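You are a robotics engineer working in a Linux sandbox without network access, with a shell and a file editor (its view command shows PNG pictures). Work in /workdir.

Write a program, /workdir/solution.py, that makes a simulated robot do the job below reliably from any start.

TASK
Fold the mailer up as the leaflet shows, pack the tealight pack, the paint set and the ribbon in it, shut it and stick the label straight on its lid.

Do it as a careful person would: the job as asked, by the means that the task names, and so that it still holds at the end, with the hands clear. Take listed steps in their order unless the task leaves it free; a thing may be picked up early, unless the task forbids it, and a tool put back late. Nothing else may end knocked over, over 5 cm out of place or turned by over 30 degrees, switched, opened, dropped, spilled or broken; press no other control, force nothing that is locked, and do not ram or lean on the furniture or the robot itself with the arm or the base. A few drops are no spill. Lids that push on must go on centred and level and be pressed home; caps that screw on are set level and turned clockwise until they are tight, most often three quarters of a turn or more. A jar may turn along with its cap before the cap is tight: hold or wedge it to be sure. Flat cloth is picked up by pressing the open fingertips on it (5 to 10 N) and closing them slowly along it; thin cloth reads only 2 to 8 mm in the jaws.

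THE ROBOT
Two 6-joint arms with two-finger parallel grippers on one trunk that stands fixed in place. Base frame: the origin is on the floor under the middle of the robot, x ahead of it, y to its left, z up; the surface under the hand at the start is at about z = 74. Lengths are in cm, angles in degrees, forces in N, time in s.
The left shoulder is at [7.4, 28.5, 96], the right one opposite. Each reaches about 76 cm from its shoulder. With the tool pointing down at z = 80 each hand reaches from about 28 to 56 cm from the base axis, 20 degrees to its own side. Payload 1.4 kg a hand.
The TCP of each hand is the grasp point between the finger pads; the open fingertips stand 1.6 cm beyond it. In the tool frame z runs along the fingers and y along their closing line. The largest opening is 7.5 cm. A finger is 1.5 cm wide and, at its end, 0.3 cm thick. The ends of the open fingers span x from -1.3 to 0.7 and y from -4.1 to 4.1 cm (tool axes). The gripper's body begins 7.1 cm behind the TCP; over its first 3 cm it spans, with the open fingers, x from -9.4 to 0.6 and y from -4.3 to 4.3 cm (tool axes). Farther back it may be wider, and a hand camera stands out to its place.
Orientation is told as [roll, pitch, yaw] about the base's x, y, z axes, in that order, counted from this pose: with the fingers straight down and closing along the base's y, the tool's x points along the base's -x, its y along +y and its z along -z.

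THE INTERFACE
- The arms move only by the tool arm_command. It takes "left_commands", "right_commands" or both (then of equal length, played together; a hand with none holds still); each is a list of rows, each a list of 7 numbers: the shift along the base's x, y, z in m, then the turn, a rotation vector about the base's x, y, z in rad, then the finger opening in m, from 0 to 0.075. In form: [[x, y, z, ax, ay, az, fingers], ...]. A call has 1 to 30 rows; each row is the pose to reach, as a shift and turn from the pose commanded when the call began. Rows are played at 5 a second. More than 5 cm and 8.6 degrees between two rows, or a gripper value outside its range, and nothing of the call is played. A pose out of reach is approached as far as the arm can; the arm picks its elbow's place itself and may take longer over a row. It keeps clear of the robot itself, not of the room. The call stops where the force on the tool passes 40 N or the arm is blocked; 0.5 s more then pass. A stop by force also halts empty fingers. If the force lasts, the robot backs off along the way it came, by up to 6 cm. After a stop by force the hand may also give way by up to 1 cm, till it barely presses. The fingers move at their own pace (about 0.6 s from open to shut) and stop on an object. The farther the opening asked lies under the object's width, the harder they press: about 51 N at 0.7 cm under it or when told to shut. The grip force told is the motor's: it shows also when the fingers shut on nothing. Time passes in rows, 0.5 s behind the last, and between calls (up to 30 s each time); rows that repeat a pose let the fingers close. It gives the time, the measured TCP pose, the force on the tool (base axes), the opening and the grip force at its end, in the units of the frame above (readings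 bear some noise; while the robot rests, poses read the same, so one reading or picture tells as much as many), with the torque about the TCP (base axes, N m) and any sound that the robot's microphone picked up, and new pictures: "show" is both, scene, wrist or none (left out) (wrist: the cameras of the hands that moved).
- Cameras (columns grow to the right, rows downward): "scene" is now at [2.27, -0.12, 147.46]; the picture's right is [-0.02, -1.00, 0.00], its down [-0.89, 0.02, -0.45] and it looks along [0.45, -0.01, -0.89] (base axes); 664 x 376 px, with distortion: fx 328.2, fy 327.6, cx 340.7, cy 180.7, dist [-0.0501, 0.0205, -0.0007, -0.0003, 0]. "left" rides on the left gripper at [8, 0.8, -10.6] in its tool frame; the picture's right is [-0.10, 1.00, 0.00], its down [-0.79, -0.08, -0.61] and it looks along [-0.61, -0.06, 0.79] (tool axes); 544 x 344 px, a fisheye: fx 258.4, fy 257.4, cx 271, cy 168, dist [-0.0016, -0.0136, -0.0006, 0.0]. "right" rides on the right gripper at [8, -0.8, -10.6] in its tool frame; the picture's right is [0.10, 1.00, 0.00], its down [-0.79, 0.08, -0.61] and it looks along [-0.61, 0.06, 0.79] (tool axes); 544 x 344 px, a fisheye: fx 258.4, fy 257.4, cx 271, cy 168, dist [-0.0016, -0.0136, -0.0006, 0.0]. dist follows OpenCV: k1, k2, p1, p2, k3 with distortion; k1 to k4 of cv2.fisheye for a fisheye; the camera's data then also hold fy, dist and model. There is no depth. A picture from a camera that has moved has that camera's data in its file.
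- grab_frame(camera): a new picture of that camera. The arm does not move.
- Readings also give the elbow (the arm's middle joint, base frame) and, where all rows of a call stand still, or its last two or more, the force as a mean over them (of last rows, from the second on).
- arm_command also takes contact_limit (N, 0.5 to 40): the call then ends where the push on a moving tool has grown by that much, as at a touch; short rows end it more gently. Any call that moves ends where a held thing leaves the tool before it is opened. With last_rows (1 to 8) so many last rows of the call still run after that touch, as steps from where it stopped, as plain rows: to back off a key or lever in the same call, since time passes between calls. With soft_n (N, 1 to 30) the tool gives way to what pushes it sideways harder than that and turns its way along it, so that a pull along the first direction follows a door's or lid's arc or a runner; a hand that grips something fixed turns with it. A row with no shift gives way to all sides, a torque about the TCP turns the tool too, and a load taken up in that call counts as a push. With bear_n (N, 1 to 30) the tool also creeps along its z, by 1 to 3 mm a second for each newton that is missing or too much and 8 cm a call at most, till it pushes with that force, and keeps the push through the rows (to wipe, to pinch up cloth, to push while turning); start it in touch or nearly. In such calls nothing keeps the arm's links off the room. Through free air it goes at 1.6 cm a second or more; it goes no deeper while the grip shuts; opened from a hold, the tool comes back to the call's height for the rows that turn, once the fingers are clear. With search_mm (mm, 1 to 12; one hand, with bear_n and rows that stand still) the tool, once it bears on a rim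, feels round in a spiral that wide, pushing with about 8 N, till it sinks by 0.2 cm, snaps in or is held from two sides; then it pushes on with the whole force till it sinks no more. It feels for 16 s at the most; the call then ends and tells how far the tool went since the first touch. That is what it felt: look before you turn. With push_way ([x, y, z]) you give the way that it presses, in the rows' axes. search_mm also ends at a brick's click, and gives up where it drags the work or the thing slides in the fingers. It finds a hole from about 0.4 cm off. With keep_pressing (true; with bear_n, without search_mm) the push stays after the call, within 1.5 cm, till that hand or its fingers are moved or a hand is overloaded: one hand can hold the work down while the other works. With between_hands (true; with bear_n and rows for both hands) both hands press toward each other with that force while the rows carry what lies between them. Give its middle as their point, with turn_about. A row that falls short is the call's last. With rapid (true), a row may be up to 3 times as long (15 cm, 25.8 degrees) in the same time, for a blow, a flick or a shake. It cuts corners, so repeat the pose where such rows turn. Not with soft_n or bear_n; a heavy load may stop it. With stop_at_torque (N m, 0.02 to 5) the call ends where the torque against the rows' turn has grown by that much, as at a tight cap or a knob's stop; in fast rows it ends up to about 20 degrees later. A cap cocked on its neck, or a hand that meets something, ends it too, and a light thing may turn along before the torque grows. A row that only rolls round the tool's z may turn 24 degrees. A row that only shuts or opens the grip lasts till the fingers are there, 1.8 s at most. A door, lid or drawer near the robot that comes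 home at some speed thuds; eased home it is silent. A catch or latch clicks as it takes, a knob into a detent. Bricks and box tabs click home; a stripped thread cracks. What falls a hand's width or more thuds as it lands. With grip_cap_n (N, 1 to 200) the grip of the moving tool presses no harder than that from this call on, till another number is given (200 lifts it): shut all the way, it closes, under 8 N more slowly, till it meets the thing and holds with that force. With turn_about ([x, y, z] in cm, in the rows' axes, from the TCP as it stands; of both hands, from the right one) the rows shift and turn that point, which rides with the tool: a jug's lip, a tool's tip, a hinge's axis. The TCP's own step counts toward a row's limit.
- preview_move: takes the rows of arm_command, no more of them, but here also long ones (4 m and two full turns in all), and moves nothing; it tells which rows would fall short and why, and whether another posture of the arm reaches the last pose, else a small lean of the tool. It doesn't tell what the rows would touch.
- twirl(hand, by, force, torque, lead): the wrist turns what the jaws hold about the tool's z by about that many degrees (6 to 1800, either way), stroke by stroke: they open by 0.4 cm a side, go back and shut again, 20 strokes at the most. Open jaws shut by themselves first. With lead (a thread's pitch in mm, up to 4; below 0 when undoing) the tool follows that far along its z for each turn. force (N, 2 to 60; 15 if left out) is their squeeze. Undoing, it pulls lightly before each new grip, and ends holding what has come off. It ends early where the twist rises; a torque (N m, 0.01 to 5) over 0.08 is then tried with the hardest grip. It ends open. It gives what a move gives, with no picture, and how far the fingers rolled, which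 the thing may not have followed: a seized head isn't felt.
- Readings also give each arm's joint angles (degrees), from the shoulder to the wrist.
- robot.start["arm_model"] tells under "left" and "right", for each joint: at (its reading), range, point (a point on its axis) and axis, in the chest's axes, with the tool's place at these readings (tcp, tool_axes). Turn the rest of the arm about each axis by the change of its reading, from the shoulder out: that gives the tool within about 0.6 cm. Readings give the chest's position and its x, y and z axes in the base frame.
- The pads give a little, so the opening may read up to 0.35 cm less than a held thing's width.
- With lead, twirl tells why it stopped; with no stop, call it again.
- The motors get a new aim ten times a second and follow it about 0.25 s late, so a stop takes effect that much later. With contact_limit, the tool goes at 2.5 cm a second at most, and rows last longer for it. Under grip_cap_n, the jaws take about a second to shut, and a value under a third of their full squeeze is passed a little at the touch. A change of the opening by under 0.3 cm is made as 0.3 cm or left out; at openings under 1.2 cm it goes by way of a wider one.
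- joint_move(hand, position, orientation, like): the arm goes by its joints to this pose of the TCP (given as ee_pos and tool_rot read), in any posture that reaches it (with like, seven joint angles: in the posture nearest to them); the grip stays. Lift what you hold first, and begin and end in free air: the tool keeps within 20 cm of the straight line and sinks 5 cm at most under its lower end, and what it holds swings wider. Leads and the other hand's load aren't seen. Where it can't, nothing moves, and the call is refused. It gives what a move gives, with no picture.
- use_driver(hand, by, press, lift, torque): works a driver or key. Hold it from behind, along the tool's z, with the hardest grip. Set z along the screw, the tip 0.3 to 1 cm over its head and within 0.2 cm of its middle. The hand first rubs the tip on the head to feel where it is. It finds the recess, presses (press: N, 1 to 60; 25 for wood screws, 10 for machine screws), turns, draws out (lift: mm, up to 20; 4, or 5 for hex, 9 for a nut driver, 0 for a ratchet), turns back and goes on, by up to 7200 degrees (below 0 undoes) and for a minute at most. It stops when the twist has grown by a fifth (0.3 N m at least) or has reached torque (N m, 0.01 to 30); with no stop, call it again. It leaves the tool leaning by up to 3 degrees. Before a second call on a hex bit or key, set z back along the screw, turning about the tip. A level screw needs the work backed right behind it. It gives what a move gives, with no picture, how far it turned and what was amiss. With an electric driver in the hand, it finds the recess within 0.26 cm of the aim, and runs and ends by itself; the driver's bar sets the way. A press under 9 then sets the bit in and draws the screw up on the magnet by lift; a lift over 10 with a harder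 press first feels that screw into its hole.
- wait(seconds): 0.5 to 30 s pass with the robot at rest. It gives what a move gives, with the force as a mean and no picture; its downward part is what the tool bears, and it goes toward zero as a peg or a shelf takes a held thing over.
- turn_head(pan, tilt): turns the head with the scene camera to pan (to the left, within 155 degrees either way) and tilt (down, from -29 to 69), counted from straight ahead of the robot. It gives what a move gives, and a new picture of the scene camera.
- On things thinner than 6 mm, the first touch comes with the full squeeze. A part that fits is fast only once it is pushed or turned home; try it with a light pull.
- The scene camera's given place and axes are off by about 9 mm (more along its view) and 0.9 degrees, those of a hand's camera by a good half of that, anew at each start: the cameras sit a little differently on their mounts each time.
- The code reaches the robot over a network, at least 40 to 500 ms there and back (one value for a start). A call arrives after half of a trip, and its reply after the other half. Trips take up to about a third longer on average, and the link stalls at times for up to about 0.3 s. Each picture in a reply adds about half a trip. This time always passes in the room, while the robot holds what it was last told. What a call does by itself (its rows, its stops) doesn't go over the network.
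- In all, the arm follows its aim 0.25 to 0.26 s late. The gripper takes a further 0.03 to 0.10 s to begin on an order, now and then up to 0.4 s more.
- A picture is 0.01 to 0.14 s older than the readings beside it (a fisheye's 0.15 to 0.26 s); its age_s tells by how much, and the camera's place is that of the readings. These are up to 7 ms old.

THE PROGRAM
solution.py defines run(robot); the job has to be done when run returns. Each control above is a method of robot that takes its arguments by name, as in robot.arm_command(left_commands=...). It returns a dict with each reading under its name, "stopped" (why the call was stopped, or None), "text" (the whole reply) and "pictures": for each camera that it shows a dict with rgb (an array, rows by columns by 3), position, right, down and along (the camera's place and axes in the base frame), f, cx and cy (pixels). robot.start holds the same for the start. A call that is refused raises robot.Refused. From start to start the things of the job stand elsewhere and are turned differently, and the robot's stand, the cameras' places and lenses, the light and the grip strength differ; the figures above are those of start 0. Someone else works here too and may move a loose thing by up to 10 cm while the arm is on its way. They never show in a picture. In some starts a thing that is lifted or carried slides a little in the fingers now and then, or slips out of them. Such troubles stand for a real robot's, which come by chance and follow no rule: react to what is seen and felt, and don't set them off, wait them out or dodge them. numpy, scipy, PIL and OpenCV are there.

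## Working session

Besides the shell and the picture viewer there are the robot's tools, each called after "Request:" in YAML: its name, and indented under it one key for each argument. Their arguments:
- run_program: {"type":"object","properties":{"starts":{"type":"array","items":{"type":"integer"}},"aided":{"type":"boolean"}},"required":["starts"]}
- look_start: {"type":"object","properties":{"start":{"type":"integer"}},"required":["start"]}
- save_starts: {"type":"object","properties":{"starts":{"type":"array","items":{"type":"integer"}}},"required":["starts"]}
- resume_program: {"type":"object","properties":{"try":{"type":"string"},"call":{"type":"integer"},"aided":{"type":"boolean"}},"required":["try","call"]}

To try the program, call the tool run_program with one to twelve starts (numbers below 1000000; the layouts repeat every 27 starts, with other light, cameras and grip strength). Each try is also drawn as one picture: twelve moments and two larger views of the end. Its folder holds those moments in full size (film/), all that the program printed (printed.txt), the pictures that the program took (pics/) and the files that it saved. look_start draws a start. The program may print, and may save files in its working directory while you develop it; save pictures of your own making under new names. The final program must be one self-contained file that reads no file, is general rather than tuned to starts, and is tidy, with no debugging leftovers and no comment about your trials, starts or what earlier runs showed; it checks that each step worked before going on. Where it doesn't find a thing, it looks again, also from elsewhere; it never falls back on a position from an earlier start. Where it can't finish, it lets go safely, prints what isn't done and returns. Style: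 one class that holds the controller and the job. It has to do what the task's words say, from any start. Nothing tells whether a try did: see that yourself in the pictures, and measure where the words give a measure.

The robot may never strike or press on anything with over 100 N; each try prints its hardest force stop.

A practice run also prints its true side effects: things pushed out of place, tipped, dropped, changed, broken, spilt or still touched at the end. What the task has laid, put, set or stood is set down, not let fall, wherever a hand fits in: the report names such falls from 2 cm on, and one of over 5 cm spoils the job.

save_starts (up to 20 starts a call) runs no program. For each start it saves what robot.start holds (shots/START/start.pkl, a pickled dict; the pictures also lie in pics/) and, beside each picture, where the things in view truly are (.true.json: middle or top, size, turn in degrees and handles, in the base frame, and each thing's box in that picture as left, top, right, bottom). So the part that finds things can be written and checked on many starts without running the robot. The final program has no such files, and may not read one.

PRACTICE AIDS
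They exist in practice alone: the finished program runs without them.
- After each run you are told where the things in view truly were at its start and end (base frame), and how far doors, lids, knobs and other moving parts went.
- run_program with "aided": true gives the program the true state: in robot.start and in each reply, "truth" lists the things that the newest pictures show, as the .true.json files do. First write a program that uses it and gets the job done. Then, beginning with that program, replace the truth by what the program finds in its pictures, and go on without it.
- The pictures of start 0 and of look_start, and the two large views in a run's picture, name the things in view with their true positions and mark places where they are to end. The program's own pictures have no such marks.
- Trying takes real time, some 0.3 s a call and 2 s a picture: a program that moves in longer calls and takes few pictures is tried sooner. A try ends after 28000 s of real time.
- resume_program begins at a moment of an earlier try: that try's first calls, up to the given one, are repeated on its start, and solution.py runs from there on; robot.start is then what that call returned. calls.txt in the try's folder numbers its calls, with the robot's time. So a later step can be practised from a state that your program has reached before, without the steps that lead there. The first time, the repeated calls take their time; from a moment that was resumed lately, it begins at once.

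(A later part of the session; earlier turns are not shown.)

```bash
cd /workdir && cat dev.py
```

```text
import pickle, os, time
from PIL import Image
np.set_printoptions(suppress=True, linewidth=170, precision=2)
SHORT = {'front wall':'F','back wall':'B','lid':'L','tuck flap':'T','left front ear':'lfe','right front ear':'rfe','left back ear':'lbe','right back ear':'rbe','left outer wall':'lo','right outer wall':'ro','left wall top':'lt','right wall top':'rt','left inner wall':'li','right inner wall':'ri','left lid wing':'lw','right lid wing':'rw'}
class Counted:
    def __init__(s, robot, n=0): s._r = robot; s.n = n; s.start = robot.start; s.Refused = robot.Refused; s.truth = robot.start.get('truth')
    def __getattr__(s, name):
        f = getattr(s._r, name)
        def call(**k):
            o = f(**k)
            s.n += 1
            if o.get('truth'): s.truth = o['truth']
            return o
        return call
class Dev(Job):
    shots = 0; show = HANDS
    def __init__(s, robot, state=None):
        if state is None: super().__init__(Counted(robot))
        else:
            st = pickle.load(open(state, 'rb')); s.__dict__.update(st['job']); s.robot = Counted(robot, st['n']); s.reply = robot.start
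            for a in s.arms.values(): a.push = np.r_[a.push, 0, 0, 0][:6]; a.bias = getattr(a, 'bias', np.zeros(6)); n = s.make_arm(a.hand); a.points, a.axes = n.points, n.axes
    def save(s, name):
        pickle.dump(dict(n=s.robot.n, job={k: v for k, v in s.__dict__.items() if k not in ('robot', 'reply', 'dbg')}), open(name + '.pkl', 'wb'))
        print('CHECKPOINT', name, 'call', s.robot.n, 't', s.reply['time_s'])
    def local(s, p): return (np.asarray(p) - [s.box[0], s.box[1], TABLE]) @ turn([0, 0, s.box[2]])
    def tell(s, tag=''):
        T = {t['name']: t for t in s.robot.truth or []}
        out = ' '.join(f"{SHORT[n[7:]]}={t['now']:.0f}" for n, t in sorted(T.items()) if n[7:] in SHORT and abs(t['now']) > 0.5)
        m = T.get('mailer', {})
        hands = ' '.join(f"{h[0].upper()}{s.local(s.where(h)[0]).round(2).tolist()} F{np.array(s.reply[h + '_wrist_force']).round().astype(int).tolist()} g{s.reply[h + '_grip_width']:.1f}".replace(', ', ',') for h in s.show)
        snd = [l for l in s.reply['text'].split('\n') if 'sound' in l or 'click' in l or 'thud' in l or 'heard' in l]
        print(f"[{s.robot.n}] {tag}: {out} | {' '.join(map(str, [*m.get('centre', []), m.get('yaw'), m.get('tilt')]))} | {hands}", *snd)
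    def snap(s, tag, *names):
        for name in names or ('scene',):
            c = s.look(name); s.shots += 1
            pickle.dump((c, s.box, s.robot.truth, {h: (s.read_joints(h), s.where(h), s.reply[h + '_grip_width']) for h in HANDS}), open(f'snap_{s.robot.n:03d}_{s.shots:03d}_{tag}_{name}.pkl', 'wb'))
        s.tell(tag)
        return c
    def R(s, roll=0, pitch=0, yaw=0): return turn([0, 0, s.box[2] + yaw]) @ turn([0, pitch, 0]) @ turn([roll, 0, 0]) @ DOWN
    def park(s, *hands):
        s.move(step=4, **{h: dict(tip=[30, 42 * SIDE[h], 96], rot=rpy(0, 0, 0)) for h in hands})
    def survey(s):
        s.park(*HANDS)
        s.reply = s.robot.turn_head(pan=0, tilt=60)
        scene = s.camera('scene', s.reply); s.box = s.find_blank(scene); views = {}
        for h in HANDS:
            views[h] = []; sd = SIDE[h]
            for tip, rot in s.survey_poses(h):
                s.move(step=3.5, rest=2, show='wrist', **{h: dict(tip=tip, rot=rot)})
                views[h].append(s.camera(h, s.reply))
            s.park(h)
        print('calibrated', s.calibrate(scene, views), s.box, [len(f) for f in s.dbg[1].values()], abs(s.dbg[0].fun).max())
    def F(s, z, x):
        z = np.array(z, float) / np.linalg.norm(z); x = np.array(x, float) - z * (z @ x); x /= np.linalg.norm(x)
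        return turn([0, 0, s.box[2]]) @ np.array([x, np.cross(z, x), z]).T
    def ang(s, key):
        return next((t['now'] for t in s.robot.truth if SHORT.get(t['name'][7:]) == key), None)
    def V(s, v): return turn([0, 0, s.box[2]]) @ np.array(v, float)
    def W(s, tip, force, point, torque=(0, 0, 0)):
        f = s.V(force); return np.r_[f, np.cross(s.at(point) - tip, f) + s.V(torque)]
    def servo(s, hand, gain=.8):
        a = s.arms[hand]; a.bias = np.clip(a.bias + gain * (a.q - s.read_joints(hand)), -8, 8)
def sin(a): return np.sin(np.radians(a))
def cos(a): return np.cos(np.radians(a))

def run(robot):
    try: exp(robot)
    except Exception:
        import traceback; print(traceback.format_exc()[-700:])
    print('\n' * 3000)


UP = np.array([0, 0, 1.])
class Fold(Dev):
    def locate(s):
        P, Q = [], []
        for t in s.robot.truth:
            k = SHORT.get(t['name'][7:])
            if k in ('F', 'B', 'lo', 'ro'): P.append([*PANELS[k][1]]); Q.append(t['pivot'][:2])
            if t['name'] == 'mailer': P.append([0, 0]); Q.append(t['centre'][:2]); yaw = t['yaw'] + 90
        ax = [np.degrees(np.arctan2(t['axis'][1], t['axis'][0])) - np.degrees(np.arctan2(-PANELS[SHORT[t['name'][7:]]][2][0], PANELS[SHORT[t['name'][7:]]][2][1]))
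              for t in s.robot.truth if SHORT.get(t['name'][7:]) in ('F', 'B', 'lo', 'ro', 'L', 'lt', 'rt')]
        yaw = np.mean([(a + 180) % 360 - 180 for a in ax]) if ax else s.box[2]
        s.box = np.r_[(np.array(Q) - np.array(P) @ turn([0, 0, yaw])[:2, :2].T).mean(0), yaw]
        s.angles = {**getattr(s, 'angles', {}), **{SHORT[t['name'][7:]]: t['now'] for t in s.robot.truth if t['name'][7:] in SHORT}}
    def crease(s, name, hand, station):
        _, c, d, corners = PANELS[name]; d = np.array([*d, 0.]); along = np.array([0, -SIDE[hand], 0.]) if d[0] else np.array([1., 0, 0])
        c = np.array([*c, CARD / 2]); width = (np.array(corners) @ d[:2]).max() - c @ d
        return c + abs(along) * station, d, along, width
    def straddle_pose(s, name, hand, station, lean, a, back=.5, extra=0, dz=0, P=0, M=0, H=0, **k):
        c, d, l, w = s.crease(name, hand, station)
        p, m = d * cos(a) + UP * sin(a), UP * cos(a) - d * sin(a); R = s.F(-m * cos(lean) + l * sin(lean), -l); A = c - d * back + UP * (CARD / 2 + dz)
        tip = s.at(A + p * (w + back + extra) / 2) - .65 * R[:, 0]
        return dict(tip=tip, rot=R, push=s.W(tip, -H * d - P * UP, A, M * np.cross(d, UP)), **k)
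    def straddle(s, name, hand, station, lean, top, back=.5, P=15, M=15, cap=7, steps=None):
        pose = lambda a, **k: s.straddle_pose(name, hand, station, lean, a, back, **k)
        gap = s.crease(name, hand, station)[3] + back; extra = min(7.5 - gap, 1.0); a0 = -np.degrees(CARD / (gap + extra))
        mv = lambda path, **k: s.move(**{hand: path}, **k)
        mv([pose(a0, extra=extra, dz=8, grip=gap + extra), pose(a0, extra=extra, dz=1.2)]); s.settle(hand)
        mv([pose(a0, extra=extra, dz=-.25, step=.7), pose(a0, extra=extra, P=P)]); s.tell('press')
        mv({**pose(a0, P=P), 'grip': 0}, rest=5, grip_cap_n=cap); s.tell('shut')
        for part in steps or [range(3, top + 1, 5)]:
            mv([pose(a, P=P, M=M * min(1, (a + 3) / 12), H=3) for a in part]); s.tell('a%d' % part[-1])
        mv([pose(part[-1], P=5, grip=7.5, rows=2), pose(part[-1], dz=.5)], rest=2); mv(pose(part[-1], dz=5)); s.snap('lifted', hand)
    def pinch_pose(s, name, hand, station, lean, a, r=3, off=0, P=0, M=0, **k):
        c, d, l, w = s.crease(name, hand, station)
        p, m = d * cos(a) + UP * sin(a), UP * cos(a) - d * sin(a); tip = s.at(c + p * (w - r) + m * off)
        return dict(tip=tip, rot=s.F(-p * cos(lean) + l * sin(lean), -l), push=s.W(tip, -P * UP, c, M * np.cross(d, UP)), **k)
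    def lean(s, hand, yaw, out, back):
        sd = SIDE[hand]
        return turn([0, 0, s.box[2]]) @ turn([-sd * out, -back, 0]) @ turn([0, 0, -sd * yaw]) @ DOWN
    def poke(s, name, u, v, angles, rot, gap=.9, force=0, **k):
        p = s.folded(name, [(u, v, -gap), (u, v, 1 - gap)], angles)
        return dict(tip=s.at(p[0]), rot=rot, push=s.V(force * (p[1] - p[0])), **k)
    def rolled(s, hand, w, angle):
        T = turn(s.V([-SIDE[hand] * angle, 0, 0])); c = s.at([0, 14.6 * SIDE[hand], 0])
        return {**w, 'tip': c + T @ (w['tip'] - c), 'rot': T @ w['rot']}
    def fork(s, hand, b, push=1):
        sd = SIDE[hand]; I = lambda *v: np.interp(b, [25, 60, 90, 120, 150], v)
        d = I(9.3, 9.3, 9.3, 8.5, 7.5); R = s.lean(hand, I(10, 40, 70, 95, 120), I(70, 66, 62, 60, 60), I(15, 10, 0, 0, 0)); g = I(7.5, 6, 4.5, 4, 3.5)
        w = s.poke('L', 5.62 + d, 6.3 * sd, {'B': b}, R, gap=I(1.3, 1, .5, .3, .3), force=push * .6 * (.406 * b + 7) / d, grip=g)
        w['tip'] = w['tip'] - sd * R[:, 1] * g / 2 - .5 * R[:, 0]
        return w
    def lidpush(s, hand, b, push=1):
        sd = SIDE[hand]; I = lambda *v: np.interp(b, [35, 60, 90, 120, 150], v)
        d = I(9.3, 9.3, 9.3, 8, 6.5); R = s.lean(hand, 0, I(70, 70, 66, 55, 42), I(12, 5, 0, 0, 5))
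        return s.poke('L', 5.62 + d, I(7, 7, 6.5, 6, 6) * sd, {'B': b}, R, gap=I(1.3, 1, .8, .5, .3), force=push * .6 * (.406 * b + 7) / d, grip=0)
    def roller(s, hand, o, ti, out, back=22, g=0, r=4, gap=.4, f=1, u=-.5):
        sd = SIDE[hand]; p = hand[0]; R = s.lean(hand, 0, out, back)
        w = s.poke(p + 'i', u, sd * (16.83 + r), {p + 'o': o, p + 't': ti / 2, p + 'i': ti / 2}, R, gap=gap, force=f, grip=g)
        w['tip'] = w['tip'] + sd * R[:, 1] * (g / 2)
        return w
    def earpush(s, hand, e, B, o, g=0, f=0, r=3.2, n=3.5, gap=.7):
        sd = SIDE[hand]; R = s.lean(hand, *o)
        w = s.poke(hand[0] + 'be', 5.62 + r, sd * (9.45 + n), {'B': B, hand[0] + 'be': e}, R, gap=gap, force=f, grip=g)
        w['tip'] = w['tip'] + sd * R[:, 1] * (g / 2)
        return w
    def wallpush(s, hand, b, f=0, d=5.3):
        sd = SIDE[hand]; I = lambda *v: np.interp(b, [60, 90, 120, 150, 165], v)
        R = s.lean(hand, 0, I(60, 58, 50, 35, 25), I(15, 12, 10, 5, 0))
        return s.poke('B', 5.62 + d, 6 * sd, {'B': b}, R, gap=I(1, .8, .5, .3, .2), force=f, grip=0)
    def backear(s, hand, e, f=0, B=88):
        sd = SIDE[hand]; p = hand[0]; I = lambda *v: np.interp(e, [-55, -25, 5, 35, 65, 90, 115, 140, 165], v)
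        R = s.lean(hand, I(0, 0, -10, -15, -20, -20, 0, 40, 62), I(55, 55, 52, 48, 48, 46, 34, 20, 20), I(0, 0, 0, 3, 14, 27, 34, 37, 37))
        return s.poke(p + 'be', 5.62 + np.interp(e, [0, 50, 100, 165], [.9, 1.8, 1.6, 1.2]), sd * (9.45 + 3.6), {'B': B, p + 'be': e}, R, gap=np.interp(e, [-30, 60, 150], [1.2, .9, .6]), force=f, grip=0)
    def ear1(s, hand, e, f=0):
        sd = SIDE[hand]; p = hand[0]; I = lambda *v: np.interp(e, [-25, 5, 50, 90], v)
        R = s.lean(hand, I(0, -10, -15, -15), I(55, 52, 52, 56), I(0, 0, 3, 8))
        return s.poke(p + 'be', 5.62 + I(1.1, 1.2, 1.8, 2.4), sd * (9.45 + 3.8), {'B': 89, p + 'be': e}, R, gap=I(1.2, 1.1, 1, .9), force=f, grip=0)
    def ear2(s, hand, e, f=0):
        sd = SIDE[hand]; p = hand[0]; I = lambda *v: np.interp(e, [20, 60, 90, 120, 150, 170], v)
        R = s.lean(hand, 100, I(30, 28, 25, 22, 20, 20), I(28, 25, 22, 22, 22, 22))
        return s.poke(p + 'be', 5.62 + I(3.4, 3.4, 3.2, 2.8, 2.2, 2), sd * (9.45 + 3.8), {'B': I(88, 88, 86, 82, 79, 78), p + 'be': e}, R, gap=I(1.5, 1.7, 1.6, 1.0, .5, .4), force=f, grip=0)
    def wall_hold(s, hand, z=2.2, P=0, g=0, box=None, **k):
        yaw = 0 if box is None else box[2] - s.box[2]
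        return dict(tip=s.at([0, 9.47 * SIDE[hand], z], box), rot=turn([0, 0, yaw]) @ s.lean(hand, 0, 0, 22), grip=g, push=[0, 0, -P], **k)
    def tipped(s, hand, w, angle):
        T = turn(s.V([-SIDE[hand] * angle, 0, 0])); c = s.at([0, 9.97 * SIDE[hand], 0])
        return {**w, 'tip': c + T @ (w['tip'] - c), 'rot': T @ w['rot']}
    def frontear(s, hand, e, f=0):
        sd = SIDE[hand]; p = hand[0]
        return s.poke(p + 'fe', -8.62, sd * 12.95, {'F': 90, p + 'fe': e}, s.lean(hand, 90, 25, 0), gap=np.interp(e, [90, 150], [.9, .5]), force=f, grip=0)
    def rl(s, hand, o, ti, ou, g, gap, f, r=4.3): return {**s.roller(hand, o, ti, ou, g=g, gap=gap, f=f, r=r), 'step': 1.2}
def out(w, d, **k): return {**w, 'tip': w['tip'] - d * w['rot'][:, 2], 'push': [0, 0, 0], **k}
KEYS = ((45, 25, 45, 0, .8, .8), (70, 40, 35, 0, .6, 1.2), (88, 55, 25, 2, .4, 1.6), (90, 80, 20, 6, .3, 2), (90, 105, 15, 5.8, .3, 2), (90, 130, 10, 4.6, .3, 1))
class Pack(Fold):
    def thing(s, name): return next(t for t in s.robot.truth if t['name'] == name)
    def pack(s, name, c, yaw, width, v, tilt):
        c = np.array([c[0], c[1], 75.4]); d = c[:2] - [6, -30]; opts = []
        for y in ([yaw, yaw + 180] if yaw is not None else [atan(d[1], d[0])]):
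            for back in range(26, 52, 4):
                for side in (0, -8, 8):
                    R = turn([0, 0, y]) @ turn([side, 0, 0]) @ turn([0, -back, 0]) @ DOWN; tip = c - .4 * turn([0, 0, y])[:, 0]
                    if min(s.margin('right', tip, R), s.margin('right', tip + 4 * UP, R)) > 1: opts.append((back / 2 + abs(side) + abs((y + 180) % 360 - 180) / 100, back, tip, R))
        _, back, tip, R = min(opts, key=lambda o: o[0]); g = min(width + 2.4, 7.5)
        R2 = s.lean('right', 0, tilt, min(back, 34)); put = s.at([0, v, CARD + .4 + width / 2 * sin(abs(tilt))])
        gate = dict(tip=s.at([-5, -24, 11]), rot=s.lean('right', 0, 0, 26)); high = dict(tip=tip + 9 * UP - 3 * np.r_[d, 0] / np.linalg.norm(d), rot=R)
        s.move(step=3.5, right=[gate, dict(high, grip=g, free=1), dict(tip=tip + 3.5 * UP)], rest=2); s.settle('right'); s.snap('over', 'right')
        s.move(right=dict(tip=tip, step=1.5)); s.move(right=dict(grip=0), rest=5, grip_cap_n=12); s.tell('shut')
        s.move(step=3, right=[dict(tip=tip + 4 * UP), high, dict(gate, free=1), dict(tip=s.at([-2, v * .6, 9.5]), rot=R2), dict(tip=s.at([0, v * .7, 8]))], rest=2); s.settle('right'); s.snap('in', 'right')
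        s.move(right=[dict(tip=put + 2 * UP - s.V([0, .08 * v, 0]), step=1.5), dict(tip=put, step=1, push=[0, 0, -1])], rest=2); s.tell('down'); s.move(right=dict(grip=width + .6, push=[0, 0, 0]), rest=3, grip_cap_n=200); s.tell('open')
        s.move(right=[dict(tip=put - 3 * R2[:, 2]), dict(tip=s.at([-3, v * .6, 11]))], rest=2); s.snap('out', 'right'); t = s.thing(name); print(name, s.local(t['centre']), t['yaw'] - s.box[2], t['tilt'])
        s.move(step=3.5, right=gate)
    def drive(s, hand, goal, tolerance=.5, **k):
        s.move(**{hand: goal}, **k); way = np.array(goal['push'][:3]) / np.linalg.norm(goal['push'][:3]); arm = s.arms[hand]
        for n in range(5):
            miss = (goal['tip'] - s.where(hand)[0]) @ way; print('   miss %.1f' % miss, end='')
            if miss < tolerance: return True
            s.move(**{hand: dict(push=arm.push[:3] + way * min(1.3 * miss, 2.5))})
    def sideways(s, hand, out, back):
        return turn(s.V([0, -back, 0])) @ s.lean(hand, 90, out, 0)
    def top_hold(s, hand, L, g=0, push=(0, 0, 0)):
        return dict(tip=s.at(s.folded('L', [21.6, SIDE[hand] * 4, 0], {'B': 90, 'L': L})), rot=s.sideways(hand, 38, L), grip=g, push=s.V(push))
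    def wing(s, hand, L, w, g, f=1, r=3.9, at=17.3):
        sd = SIDE[hand]; p = hand[0] + 'w'; R = turn([0, 0, sd * np.interp(w, [45, 150], [15, 0])]) @ s.sideways(hand, 66 if hand == 'right' else 58, L)
        k = s.poke(p, at, sd * (8.62 + r), {'B': 90, 'L': L, p: w}, R, gap=np.interp(w, [0, 90, 150, 180], [.9, .6, .4, .15]), force=f * np.interp(w, [0, 15, 125], [0, 3, 4]), grip=g)
        k['tip'] = k['tip'] + sd * R[:, 1] * g / 2
        return k
    def tuck(s, hand, L, T, back, g=None, f=1, r=4.2, gap=.3, out=35):
        A = {'B': 90, 'L': L, 'T': T}; c = np.array([cos(back), 0, sin(back)]); n = np.array([cos(L), 0, sin(L)])
        k = s.poke("T", 22.95 + r, 0, A, s.sideways(hand, out, back), gap=gap, force=f * np.interp(T, [0, 15, 45, 60], [0, 7, 7, 5.5]))
        if g is None: g = (.2 + (s.folded('L', [15, 0, 0], A) - s.local(k['tip'])) @ n) / (c @ n)
        return {**k, 'tip': k['tip'] + s.V(c) * g / 2, 'grip': g}
    def lid_press(s, hand, L, back, g, f, d=7):
        k = s.poke('L', 11.93 + d, 0, {'B': 90, 'L': L}, s.sideways(hand, 35, back), gap=.2, force=f, grip=g)
        return {**k, 'tip': k['tip'] - s.V([cos(back), 0, sin(back)]) * g / 2}
WING = ((-20, 2), (25, 3), (50, 5), (75, 6.5), (100, 6.3), (125, 4.8))
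def side_hold(s, hand, L, g=0, P=6): return dict(tip=s.at(s.folded('L', [16.5, 7.1 * SIDE[hand], 0], {'B': 90, 'L': L})), rot=s.sideways(hand, 60, L), grip=g, push=[0, 0, -P])
def unwing(s, hand, L, w): return s.poke(hand[0] + 'w', 17.8, SIDE[hand] * 12.4, {'B': 90, 'L': L, hand[0] + 'w': w}, s.sideways(hand, np.interp(w, [20, 90], [35, 20]), 30), gap=-.8, grip=0)
Pack.side_hold = side_hold; Pack.unwing = unwing
```

```bash
cd /workdir && cat exp.py; echo ------; cat exp_ear.py; echo -----; cat exp_left.py; echo ----; cat off.py dry.py o.sh out.sh mk.sh snaps.py
```

```text
def exp(robot):
    j = Pack(robot, '/workdir/st/packed.pkl'); j.show = HANDS; j.locate(); print(j.box)
    side = lambda h, w, d, **k: dict(w, tip=w['tip'] + j.V([0, d * SIDE[h], 0]), **k)
    def release(h, L): j.move(**{h: [j.wing(h, L, 125, 4.4, 0), j.wing(h, L, 100, 6, 0), j.wing(h, L, 60, 6.5, 0), side(h, j.wing(h, L, 60, 6.5, 0), 3)]})
    S = j.side_hold
    w = S('right', 0, 7, 0); r = j.wing('left', 5, -40, 2, 0)
    j.move(right=[side('right', w, 11, free=1), w], left=[side('left', r, 6, free=1)]); j.move(right=[S('right', 3, 5, 0), S('right', 5, 0, 0)], rest=3, grip_cap_n=200); j.move(right=S('right', 5), left=r); j.tell('held')
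    for w, g in WING[1:]: j.drive('left', j.wing('left', 5, w, g))
    j.move(left=j.wing('left', 5, 180, 0, f=0, r=2.4), rest=3); j.tell('squeezed'); release('left', 5); j.tell('released')
    K = lambda T, g=None, f=1, r=4.2, b=0, L=6: j.tuck('left', L, T, b, g, f, r, out=55)
    t = K(-35, 4, 0)
    j.move(left=[side('left', t, 13), t]); j.tell('behind T'); j.save('behindT4')
    for T, g in ((20, 4), (45, 5), (70, 5.8), (90, 6)): j.drive('left', K(T, g)); j.tell('T%d' % T)
    for T, P, b in ((110, 7, -5), (130, 4, -8), (150, 2, -8)): j.move(left={**K(T, r=3.8, b=b), 'push': [0, 0, -P]}, rest=2); j.tell('V%d' % T)
    j.move(left={}, rest=10); j.move(left=[K(120, f=0, r=3.8, b=-5), K(90, 5.5, 0, 3.8), K(55, 5.5, 0, 3.8)]); j.tell('T off')
    hold = lambda **k: j.pinch_pose('F', 'left', 2, 30, 90, **k); w = hold(grip=3)
    j.move(left=[side('left', K(55, 5.5, 0, 3.8), 12), out(w, 10), w]); j.move(left=hold(grip=0), rest=2); j.move(left=hold(P=10)); j.tell('F held'); j.save('Fheld')
    w = S('right', 5, 5, 0); r = j.wing('right', 5, -40, 2, 0)
    j.move(right=w, rest=2); j.move(right=[side('right', w, 9), side('right', r, 4), r]); j.tell('behind w')
    for w, g in WING[1:]: j.drive('right', j.wing('right', 8 if w < 80 else 5, w, g)); j.tell('w%d' % w)
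    j.move(right=j.wing('right', 5, 180, 0, f=0, r=2.4), rest=3); j.tell('squeezed'); release('right', 5); j.tell('released'); j.show = ['left']
    w = hold(grip=3); j.move(left=w, rest=2); j.move(left=[out(w, 10), side('left', K(55, 6.5, 0, 3.8), 12), K(55, 6.5, 0, 3.8)]); j.tell('over T')
    for T, b in ((85, -5), (105, -8), (122, -10)): j.move(left={**K(T, r=3.8, b=b), 'push': [0, 0, -2]}, rest=2); j.tell('V%d' % T)
    V = lambda L: {**j.tuck('left', L, 122, L - np.interp(L, [6, 45], [16, 30]), r=3.8, out=np.interp(L, [6, 45], [55, 35])), 'push': [0, 0, -1]}
    for L in (25, 45, 55, 62, 68, 74): j.move(left=V(L), rest=2); j.tell('L%d' % L)
    for L, b, g, f, d in ((74, 35, 5, 2, 8), (77, 15, 7.5, 3, 8), (85, 5, 7.5, 6, 8)): j.move(left=j.lid_press('left', L, b, g, f, d), rest=2); j.tell('P%d' % L)
    w = j.lid_press('left', 90, 5, 7.5, 0); j.move(left=[w, out(w, 12)], rest=5); j.snap('off', 'scene', 'right'); j.save('shut')
------
KEYS = ((45, 25, 45, 0, .8, .8), (70, 40, 35, 0, .6, 1.2), (88, 55, 25, 2, .4, 1.6), (90, 80, 20, 6, .3, 2), (90, 105, 15, 5.8, .3, 2), (90, 130, 10, 4.2, .3, 1), (90, 155, 5, 2.6, .2, 0), (90, 180, 0, 0, .15, 0))
def exp(robot):
    j = Fold(robot, '/workdir/st/B2.pkl'); j.show = ['right']; j.locate()
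    hold = lambda a, **k: j.pinch_pose('F', 'left', 6, 30, a, **k)
    out = lambda w, d: {**w, 'tip': w['tip'] - d * w['rot'][:, 2], 'push': [0, 0, 0]}
    e1 = lambda e, f=0: j.ear1('right', e, f); e2 = lambda e, f=0: j.ear2('right', e, f)
    w = {**e1(-25), 'tip': j.at([10.8, -13, 1.5])}; j.move(right=[out(w, 8), w] + [e1(e, .5 + e / 70) for e in (-20, 5, 25, 45, 65, 85)], rest=2); j.tell('e1')
    j.move(right=[e1(60), e1(30), out(e1(25), 9)]); j.snap('e1 off')
    j.move(right=[out(e2(20), 9), e2(20)]); j.snap('e2 in')
    for part in ((40, 60, 75, 90), (105, 120), (135, 150), (170,)):
        j.move(right=[e2(e, 1 + e / 70) for e in part], rest=2); j.snap('ear%d' % part[-1])
    j.move(right=[e2(e) for e in (150, 130, 110, 90, 70)] + [out(e2(70), 8)]); j.snap('ear', 'scene')
    j.move(right=[out(j.lidpush('right', 55), 14), j.lidpush('right', 55, 0)] + [j.lidpush('right', b) for b in (70, 85, 95)], rest=2); j.tell('push')
    j.move(right=[j.lidpush('right', b, 0) for b in (80, 65)] + [out(j.lidpush('right', 65), 10)]); j.snap('restored')
    j.locate(); j.save('ears3')
    rl = lambda o, ti, ou, g, gap, f: {**j.roller('right', o, ti, ou, g=g, gap=gap, f=f), 'step': 1.2}
    w = j.roller('right', 20, 12, 50, gap=1, f=0)
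    j.move(left=[j.rolled('left', hold(82, M=8), a) for a in (8, 16)], right=[{**out(w, 10), 'tip': j.at([-3, -30, 16]), 'free': 1}, out(w, 7)]); j.tell('lift')
    j.move(right=w); j.move(left=[j.rolled('left', hold(86, M=15), 8), hold(90, P=12, M=20)]); j.tell('down'); j.show = HANDS
    for k in KEYS:
        j.move(right=rl(*k), rest=2, grip_cap_n=200); (j.snap if k[1] in (130, 180) else j.tell)('r%d_%d' % k[:2])
    j.save('squeezed')
    j.move(right=dict(grip=4, push=[0, 0, 0]), rest=3); j.snap('open', 'right'); j.move(right=out({**j.roller('right', 90, 180, 0), 'grip': 4}, 10)); j.snap('end', 'scene', 'right'); j.locate(); j.save('side1')
-----
def exp(robot):
    j = Fold(robot, '/workdir/st/sq1.pkl'); j.locate()
    j.move(right=j.wall_hold('right', 1, g=3)); j.move(right=j.wall_hold('right', g=3)); j.settle('right'); j.move(right=j.wall_hold('right'), rest=2)
    w = j.pinch_pose('F', 'left', 6, 30, 90, grip=2.5); j.move(left=[w, out(w, 8)]); j.snap('swapped')
    new = np.array([40.5, -5, 0]); j.move(right=[j.wall_hold('right', 2.8), j.wall_hold('right', 2.8, box=new), j.wall_hold('right', P=10, box=new)], rest=2); j.box = new; j.snap('moved'); j.locate(); print(j.box)
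    fe = lambda e, f=0: j.frontear('left', e, f); j.show = ['left']
    j.move(left=[out(fe(-25), 9), fe(-25)]); j.tell('fe in')
    for part in (range(0, 91, 15), range(105, 171, 13)): j.move(left=[fe(e, 1 + e / 70) for e in part], rest=2); j.snap('fe')
    j.move(left=[fe(e) for e in (150, 130, 110, 90, 70)] + [out(fe(70), 9)]); j.snap('fe off'); j.locate()
    e1 = lambda e, f=0: j.ear1('left', e, f); e2 = lambda e, f=0: j.ear2('left', e, f)
    w = {**e1(-25), 'tip': j.at([10.8, 13, 1.5])}; j.move(left=[{**out(w, 10), 'tip': j.at([3, 22, 12])}, out(w, 8), w] + [e1(e, .5 + e / 70) for e in (-20, 5, 25, 45, 65, 85)], rest=2); j.snap('e1')
    j.move(left=[e1(60), e1(30), out(e1(25), 9), out(e2(20), 9), e2(20)]); j.tell('e2 in')
    for part in ((40, 60, 75, 90), (105, 120), (135, 150)):
        j.move(left=[e2(e, 1 + e / 70) for e in part], rest=2); j.snap('ear%d' % part[-1])
    j.move(left=[e2(e) for e in (130, 110, 90, 70)] + [out(e2(70), 8)]); j.snap('ear', 'scene'); j.locate(); j.save('lears')
    w = j.roller('left', 20, 12, 50, gap=1, f=0)
    j.move(right=[j.tipped('right', j.wall_hold('right', P=3), a) for a in (7, 14)], left=[{**out(w, 10), 'tip': j.at([-3, 30, 16])}, out(w, 7)]); j.snap('lift')
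    j.move(left=w); j.move(right=[j.tipped('right', j.wall_hold('right', P=5), 7), j.wall_hold('right', P=10)]); j.tell('down')
    for k in KEYS: j.move(left=j.rl('left', *k), rest=1, grip_cap_n=200); j.tell('r%d_%d' % k[:2])
    j.move(left=[j.wall_hold('left', 2.2, 3, g=3.8), j.wall_hold('left', 1.2, 3, g=3.8)], rest=2); j.tell('low')
    j.move(left=j.wall_hold('left', 1.2, 2), rest=4); j.tell('squeeze'); j.move(left=j.wall_hold('left', 1.2, 0, g=3), rest=2); j.snap('open'); j.locate(); j.save('box')
----
import pickle,sys,types
src=open('/workdir/core.py').read()+open('/workdir/dev.py').read()
exec(src)
class FakeRobot:
    Refused=Exception
    def __init__(s,start): s.start=start
def offline(state="st/cal5.pkl",start=5):
    return Pack(FakeRobot(pickle.load(open(f'/workdir/shots/{start}/start.pkl','rb'))),state)
"""Dry run of exp.py on an ideal robot without physics."""
import sys,builtins
from off import *
class Dry:
    Refused=Exception
    def __init__(s,n=5):
        s.start=dict(pickle.load(open(f'/workdir/shots/{n}/start.pkl','rb'))); s.start['truth']=[]; s.pose=None; s.t=0
    def arm_command(s,**k):
        r=dict(s.start,stopped=None,text='')
        for h in HANDS:
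            a=J[0].arms[h]; t,R=Job.fk(a,a.q)[:2]; r[h+'_ee_pos']=t; e=Rotation.from_matrix(R@DOWN).as_euler('xyz',degrees=True); r[h+'_tool_rot']=e; r[h+'_grip_width']=a.grip
            s.t+=len(k.get(h+'_commands',[]))*.1
        return r
    def grab_frame(s,camera): return s.start
J=[]; _i=Dev.__init__
def init(s,*a): _i(s,*a); J.append(s)
Dev.__init__=init; Dev.snap=Dev.tell=Dev.save=lambda *a,**k:None; Fold.locate=lambda s:None; Dev.ang=lambda s,k:getattr(s,'angles',{}).get(k,60)
Pack.thing=lambda s,n:dict(centre=[0,0,0],yaw=0,tilt=0)
exec(open('/workdir/exp.py').read())
r=Dry(); exp(r); print('dry ok, calls',J[0].robot.n)
#!/bin/sh
./out.sh 400 | sed -E 's/[lr](fe|be|o|t|i)=-?[0-9]+ //g; s/B=(89|90) //; s/F=(89|90) //'
#!/bin/sh
R=$(ls -d runs/* | tail -1); echo $R; grep . $R/printed.txt | sed -E "s/[lr](fe|be|w|o|t|i)=-?1 //g" | cut -c1-${1:-260}
#!/bin/sh
cat core.py dev.py ${1:-exp.py} > solution.py
import sys,glob,pickle
from core import *
from mont import mont
def lastrun(): return sorted(glob.glob('runs/*'))[-1]
def loadsn(pat='*',run=None): return [(f,pickle.load(open(f,'rb'))) for f in sorted(glob.glob((run or lastrun())+'/snap_'+pat+'.pkl'))]
def crop(c,box,half=95,size=440):
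    if c.name!='scene': return cv2.resize(c.rgb[::-1,::-1],None,fx=size/344,fy=size/344,interpolation=cv2.INTER_CUBIC)
    q=Job.project(c,np.array([box[0]+3,box[1],78.])); s=size/(2*half)
    M=np.array([[s,0,size*.79-s*q[0]],[0,s,size/2-s*q[1]]]); return cv2.warpAffine(c.rgb,M,(int(size*1.58),size),flags=cv2.INTER_CUBIC)
if __name__=='__main__':
    pat=sys.argv[1] if len(sys.argv)>1 else '*'; size=int(sys.argv[2]) if len(sys.argv)>2 else 300; cols=int(sys.argv[3]) if len(sys.argv)>3 else 3
    S=loadsn(pat,sys.argv[4] if len(sys.argv)>4 else None)
    mont([crop(d[0],d[1],size=size) for f,d in S],'view/a.png',cols,1,[f.split('snap_')[1][:-4] for f,d in S])
```

```bash
cd /workdir && ls runs/058_start5 runs/060_start5 | head -70; ls exp_*; cat exp_lid.py; echo ----; cat exp_roll.py; echo ----; cat exp_side.py; echo; echo ----; cat exp_pack.py; echo; cat geo.py
```

```text
runs/058_start5:
behindT3.pkl
calls.txt
film
film.png
pics
printed.txt
shut.pkl
snap_281_076_in_scene.pkl
snap_282_077_in_right.pkl
snap_289_078_off_scene.pkl
snap_290_079_off_right.pkl
solution.py
tucked.pkl
vee.pkl

runs/060_start5:
Fheld.pkl
behindT4.pkl
calls.txt
film
film.png
pics
printed.txt
shut.pkl
snap_346_086_off_scene.pkl
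snap_347_087_off_right.pkl
solution.py
exp_ear.py
exp_left.py
exp_lid.py
exp_pack.py
exp_roll.py
exp_side.py
def exp(robot):
    j = Pack(robot, '/workdir/st/packed.pkl'); j.show = HANDS
    side = lambda h, w, d, **k: dict(w, tip=w['tip'] + j.V([0, d * SIDE[h], 0]), **k)
    def release(h, L): j.move(**{h: [j.wing(h, L, 125, 4.4, 0), j.wing(h, L, 100, 6, 0), j.wing(h, L, 60, 6.5, 0), side(h, j.wing(h, L, 60, 6.5, 0), 3)]})
    for h, o in (HANDS, HANDS[::-1]):
        w = j.top_hold(o, -8 if h == 'left' else 5, 7); r = j.wing(h, 5, -20, 2, 0)
        j.move(**{o: [side(o, w, 13, free=1), w]}); j.move(**{o: [j.top_hold(o, 5, 5), j.top_hold(o, 5, push=(0, 0, -5))]}, rest=3, grip_cap_n=200); j.tell('top')
        if h == 'right':
            w = j.top_hold(h, 5, 7); j.move(**{h: w}, rest=2); j.move(**{h: side(h, w, 13)})
        j.move(**{h: [side(h, r, 6, free=h == 'left'), r]})
        for w, g in WING[1:]: j.drive(h, j.wing(h, 5, w, g)); j.tell('w%d' % w)
        j.move(**{h: j.wing(h, 5, 180, 0, f=0, r=2.4)}, rest=3); j.tell('squeezed')
        if h == 'left': release(h, 5); j.tell('released')
    H = lambda L, P=4, **k: {**j.wing('right', L, 180, 0, f=0, r=2.4), 'push': [0, 0, -P], **k}
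    w = j.top_hold('left', 5, 6); t = j.tuck('left', 30, -20, 0, 5.8, 0)
    j.move(right=H(5), left=w, rest=2); j.move(left=side('left', w, 8)); j.move(right=[H(30), {}], left=[side('left', t, 12), t]); j.tell('behind T'); j.save('behindT')
    for T in (20, 45, 75, 105): j.drive('left', j.tuck('left', 30, T, 0, 5.8)); j.tell('T%d' % T)
    j.move(left=j.tuck('left', 30, 118, 0, f=0), rest=2); j.tell('V'); j.save('vee')
    release('right', 30); j.snap('released', 'right')
    for L in (45, 55, 62, 68): j.move(left=j.tuck('left', L, 118, L - 30, f=0), rest=2); j.tell('L%d' % L)
    j.snap('in', 'scene', 'right'); j.save('tucked')
    for L, b, g, f in ((70, 20, 6, 2), (75, 5, 7.5, 4), (85, 5, 7.5, 6), (90, 5, 7.5, 10)): j.move(left=j.lid_press('left', L, b, g, f), rest=2); j.tell('P%d' % L)
    w = j.lid_press('left', 90, 5, 7.5, 0); j.move(left=[w, out(w, 12)], rest=5); j.snap('off', 'scene', 'right'); j.save('shut')
----
def exp(robot):
    j = Fold(robot, '/workdir/st/B.pkl'); j.show = ['right']; j.locate()
    j.box = np.array([41.3, -.3, -1.5])
    hold = lambda a, **k: j.pinch_pose('F', 'left', 6, 30, a, **k)
    out = lambda w, d: {**w, 'tip': w['tip'] - d * w['rot'][:, 2], 'push': [0, 0, 0]}
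    def ear(e, f=0):
        I = lambda *v: np.interp(e, [-5, 30, 60, 90, 115, 160], v)
        return j.poke('rbe', 5.62 + I(4, 3.6, 3, 2.4, 2.2, 2.2), -9.45 - 3.8, {'B': 80, 'rbe': e}, j.lean('right', I(128, 122, 120, 120, 125, 128), I(44, 36, 28, 22, 22, 28), I(30, 24, 16, 8, 8, 10)), gap=I(1.2, 1, .8, .7, .6, .5), force=f)
    j.move(right=[{**out(ear(-20), 9), 'free': 1}, ear(-20)]); j.snap('before')
    for part in (range(0, 61, 15), (75, 90), (105, 120), (135, 150)):
        j.move(right=[ear(e, .5 + e / 70) for e in part], rest=2); j.snap('ear%d' % part[-1])
    j.move(right=[ear(120), ear(95), ear(70), out(ear(70), 10)]); j.snap('ear', 'scene')
    j.locate(); j.save('ears')
    w = j.roller('right', 20, 12, 50, gap=1, f=0)
    j.move(left=[j.rolled('left', hold(82, M=8), a) for a in (8, 16)], right=[{**out(w, 10), 'tip': j.at([-3, -30, 16]), 'free': 1}, out(w, 7)]); j.tell('lift')
    j.move(right=w); j.tell('under')
    j.move(left=[j.rolled('left', hold(86, M=15), 8), hold(90, P=12, M=20)]); j.tell('down')
    for o, ti, ou, g, gap, f in ((45, 25, 45, 0, .8, .8), (70, 40, 35, 0, .6, 1.2), (88, 55, 25, 2, .4, 1.6), (90, 80, 20, 6, .3, 2), (90, 105, 15, 5.8, .3, 2), (90, 130, 10, 4.2, .3, 1), (90, 155, 5, 2.6, .2, 0), (90, 180, 0, 0, .15, 0)):
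        j.move(right=j.roller('right', o, ti, ou, g=g, gap=gap, f=f, step=1.5) if 0 else {**j.roller('right', o, ti, ou, g=g, gap=gap, f=f), 'step': 1.2}, rest=2); (j.snap if ti in (25, 55, 130, 180) else j.tell)('r%d_%d' % (o, ti))
    j.save('squeezed')
    j.move(right=dict(grip=4), rest=3); j.snap('open', 'right'); j.move(right=out({**j.roller('right', 90, 180, 0), 'grip': 4}, 10)); j.snap('end', 'scene', 'right', 'left')
----
KEYS = ((45, 25, 45, 0, .8, .8), (70, 40, 35, 0, .6, 1.2), (88, 55, 25, 2, .4, 1.6), (90, 80, 20, 6, .3, 2), (90, 105, 15, 5.8, .3, 2), (90, 130, 10, 4.2, .3, 1), (90, 155, 5, 2.6, .2, 0), (90, 180, 0, 0, .15, 0))
def exp(robot):
    j = Fold(robot, '/workdir/st/ears.pkl'); j.show = ['right']; j.locate()
    hold = lambda a, **k: j.pinch_pose('F', 'left', 6, 30, a, **k)
    out = lambda w, d: {**w, 'tip': w['tip'] - d * w['rot'][:, 2], 'push': [0, 0, 0]}
    rl = lambda o, ti, ou, g, gap, f: {**j.roller('right', o, ti, ou, g=g, gap=gap, f=f), 'step': 1.2}
    w = j.roller('right', 20, 12, 50, gap=1, f=0)
    j.move(left=[j.rolled('left', hold(82, M=8), a) for a in (8, 16)], right=[{**out(w, 10), 'tip': j.at([-3, -30, 16]), 'free': 1}, out(w, 7)])
    j.move(right=w); j.move(left=[j.rolled('left', hold(86, M=15), 8), hold(90, P=12, M=20)]); j.tell('down')
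    j.move(right=[rl(*k) for k in KEYS[:3]]); j.tell('up'); j.move(right=[rl(*KEYS[1]), rl(*KEYS[0]), rl(30, 15, 48, 0, 1.5, 0), out(rl(30, 15, 48, 0, 1.5, 0), 6)]); j.tell('rel')
    j.move(right=[out(j.lidpush('right', 50), 10), j.lidpush('right', 50, 0)] + [j.lidpush('right', b) for b in (70, 85, 95)], rest=2); j.tell('push')
    j.move(right=[j.lidpush('right', b, 0) for b in (80, 60)] + [out(j.lidpush('right', 60), 10), out(rl(30, 15, 48, 0, 1.5, 0), 6), rl(30, 15, 48, 0, 1.5, 0)]); j.snap('restored')
    j.locate(); j.save('pre79')
    for k in KEYS:
        j.move(right=rl(*k), rest=2, grip_cap_n=200); (j.snap if k[1] in (55, 130, 180) else j.tell)('r%d_%d' % k[:2])
    j.move(right={**rl(*KEYS[-1]), 'push': [0, 0, -12]}, rest=3); j.snap('pressed')
    j.move(right=dict(grip=4, push=[0, 0, 0]), rest=3); j.snap('open', 'right'); j.move(right=out({**j.roller('right', 90, 180, 0), 'grip': 4}, 10)); j.snap('end', 'scene', 'right')

----
def exp(robot):
    j = Pack(robot, '/workdir/st/box2.pkl'); j.locate(); j.show = ['right']
    j.move(right=j.wall_hold('right', g=3), rest=2); j.move(**{h: j.wall_hold(h, 11, g=3) for h in HANDS}); j.park('left')
    j.pack('tealight pack', (42.2, -40.5), -73, 4.2, 5.5, 13)
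    j.pack('paint set', (50.9, -38.3), -80, 3.2, -6.0, -13)
    j.pack('ribbon', (59.6, -36.1), None, 5.2, -.5, 0)
    j.snap('packed', 'scene'); j.locate(); j.save('packed'); j.show = HANDS
    w = j.top_hold('left', -8, 7); r = j.wing('right', 5, -20, 2, 0)
    j.move(left=[dict(w, tip=w['tip'] + j.V([0, 14, 1]), free=1), w], right=[dict(r, tip=r['tip'] + j.V([0, -6, 0]), free=1)]); j.move(left=[j.top_hold('left', 5, 5), j.top_hold('left', 5, push=(0, 0, -5))], rest=3, grip_cap_n=200); j.snap('top')
    j.move(right=r); j.tell('behind')
    for w, g in WING[1:]: j.move(right=j.wing('right', 5, w, g)); j.tell('w%d' % w)
    j.move(right=j.wing('right', 5, 180, 0, f=0, r=2.4), rest=3); j.snap('squeezed', 'scene', 'right'); j.save('wing1')

"""Offline gripper/panel geometry: clearances and drawings, all in the mailer frame."""
from off import *
from scipy.spatial import ConvexHull
FZ=[1.6,0,-2.4,-4.2,-5.2,-7.1]; FX=[-.5,-2,-4,-6,-8,-8]; FT=[.25,.55,1.35,2.1,2.4,2.6]
def boxv(x0,x1,y0,y1,z0,z1): return np.array([(x,y,z) for x in (x0,x1) for y in (y0,y1) for z in (z0,z1)],float)
def cyl(c,ax,r,h0,h1):
    ax=np.array(ax,float); a=np.cross(ax,[.3,.5,.8]); a/=np.linalg.norm(a); b=np.cross(ax,a)
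    return np.array([np.array(c)+ax*h+r*(a*cos(t)+b*sin(t)) for h in (h0,h1) for t in range(0,360,45)])
def parts(hand,g):
    P={}
    for s,n in ((1,'f+'),(-1,'f-')):
        for k in range(5):
            P[n+str(k)]=np.array([(x,s*(g/2+t),FZ[i]) for i in (k,k+1) for x in (.65,FX[i]) for t in (0,FT[i])])
    P['body']=boxv(-9.4,.6,-4.3,4.3,-10.1,-7.1); P['rack']=boxv(-7,-1.5,-6.5,6.5,-9.6,-8)
    P['motor']=cyl([-4.4,0,0],[0,0,1],3.1,-27,-10); y=.8*SIDE[hand]
    P['cam']=boxv(6.5,10.5,y-2,y+2,-13.5,-9.5); P['stalk']=boxv(-1.5,7,y-.6,y+.6,-13.2,-12)
    return {k:v-TIP for k,v in P.items()}
_c={}
def cloud(hand,g):
    key=(hand,round(g,1))
    if key not in _c:
        out=[];lab=[]
        for n,v in parts(hand,g).items():
            h=ConvexHull(v); st=.35 if n[0]=='f' and n[2] in '01' else .9
            for a,b,c in v[h.simplices]:
                k=int(max(np.linalg.norm(b-a),np.linalg.norm(c-a),np.linalg.norm(c-b))/st)+1
                p=[a+(b-a)*i/k+(c-a)*m/k for i in range(k+1) for m in range(k+1-i)]; out+=p; lab+=[n[:2] if n[0]=='f' else n]*len(p)
        out=np.array(out); _,i=np.unique((out/.15).round(),axis=0,return_index=True); _c[key]=out[i],np.array(lab)[i]
    return _c[key]
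def frame(name,A):
    p=Job.folded(name,[(0,0,0),(1,0,0),(0,1,0),(0,0,1)],A); return p[0],(p[1:]-p[0]).T
def pdist(name,A,pts):
    o,R=frame(name,A); q=(pts-o)@R; c=np.array(PANELS[name][3],float); e=np.roll(c,-1,0)-c
    d=q[:,None,:2]-c; t=np.clip((d*e).sum(2)/(e*e).sum(1),0,1); D=np.linalg.norm(d-t[...,None]*e,axis=2).min(1)
    cr=d[...,0]*e[:,1]-d[...,1]*e[:,0]; D[(cr>=0).all(1)|(cr<=0).all(1)]=0
    w=abs(q[:,2])-CARD/2; return np.where(D>0,np.hypot(D,np.maximum(w,0)),w)
def local(j,h): 
    return j.local(h['tip']),turn([0,0,-j.box[2]])@h['rot']
def clear(j,A,lim=1.0,**hands):
    out=[]; W={}
    for hand,h in hands.items():
        t,R=local(j,h); c,lab=cloud(hand,h.get('grip',0)); p=W[hand]=c@R.T+t; s=hand[0].upper()+f"m{j.margin(hand,h['tip'],h['rot']):.0f}"
        if p[:,2].min()<lim: s+=f" table:{lab[p[:,2].argmin()]}={p[:,2].min():.1f}"
        w=j.at(p); b=np.hypot(np.maximum(w[:,0]-15,0),np.maximum(w[:,2]-91,0)+np.maximum(84-w[:,2],0))
        if b.min()<3: s+=f" ROBOT:{lab[b.argmin()]}={b.min():.1f}"
        for n in PANELS:
            d=pdist(n,A,p)
            for l in sorted(set(lab[d<lim])): s+=f" {n}:{l}={d[lab==l].min():.1f}"
        out.append(s)
    if len(W)==2:
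        from scipy.spatial import cKDTree
        out.append('hands=%.1f'%cKDTree(W['left']).query(W['right'][::3])[0].min())
    return ' | '.join(out)
def draw(j,A,az=-130,el=25,s=7,size=(380,300),**hands):
    V=np.array([[-sin(az),cos(az),0],[sin(el)*cos(az),sin(el)*sin(az),-cos(el)],[cos(el)*cos(az),cos(el)*sin(az),sin(el)]])
    im=np.full((size[1],size[0],3),255.);zb=np.full(im.shape[:2],-1e9); yy,xx=np.mgrid[:size[1],:size[0]]
    def face(p,col):
        q=(p-[0,0,9])@V.T; px=q[:,:2]*s+[size[0]/2,size[1]/2]; m=np.zeros(im.shape[:2],np.uint8); cv2.fillPoly(m,[px.round().astype(np.int32)],1)
        n=np.cross(q[1]-q[0],q[2]-q[0]); n/=np.linalg.norm(n)+1e-12
        if abs(n[2])<.02: return
        z=q[0,2]-(n[0]*(xx-px[0,0])+n[1]*(yy-px[0,1]))/s/n[2]; k=(m>0)&(z>zb); zb[k]=z[k]; im[k]=np.array(col)*(.55+.45*abs(n@[.3,-.5,.81]))
        if len(p)>3:
            e=np.zeros_like(m); cv2.polylines(e,[px.round().astype(np.int32)],True,1); im[(e>0)&k]=60
    for n in PANELS: face(Job.folded(n,np.c_[PANELS[n][3],np.zeros(len(PANELS[n][3]))],A),(255,170,200))
    for hand,h in hands.items():
        t,R=local(j,h)
        for n,v in parts(hand,h.get('grip',0)).items():
            for tri in (v@R.T+t)[ConvexHull(v).simplices]: face(tri,(255,200,0) if n=='cam' else (90,120,220) if hand=='left' else (90,190,110))
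    return im.astype(np.uint8)
def sheet(ims,cols=3):
    from mont import mont; mont(ims,'/workdir/view/a.png',cols)
```

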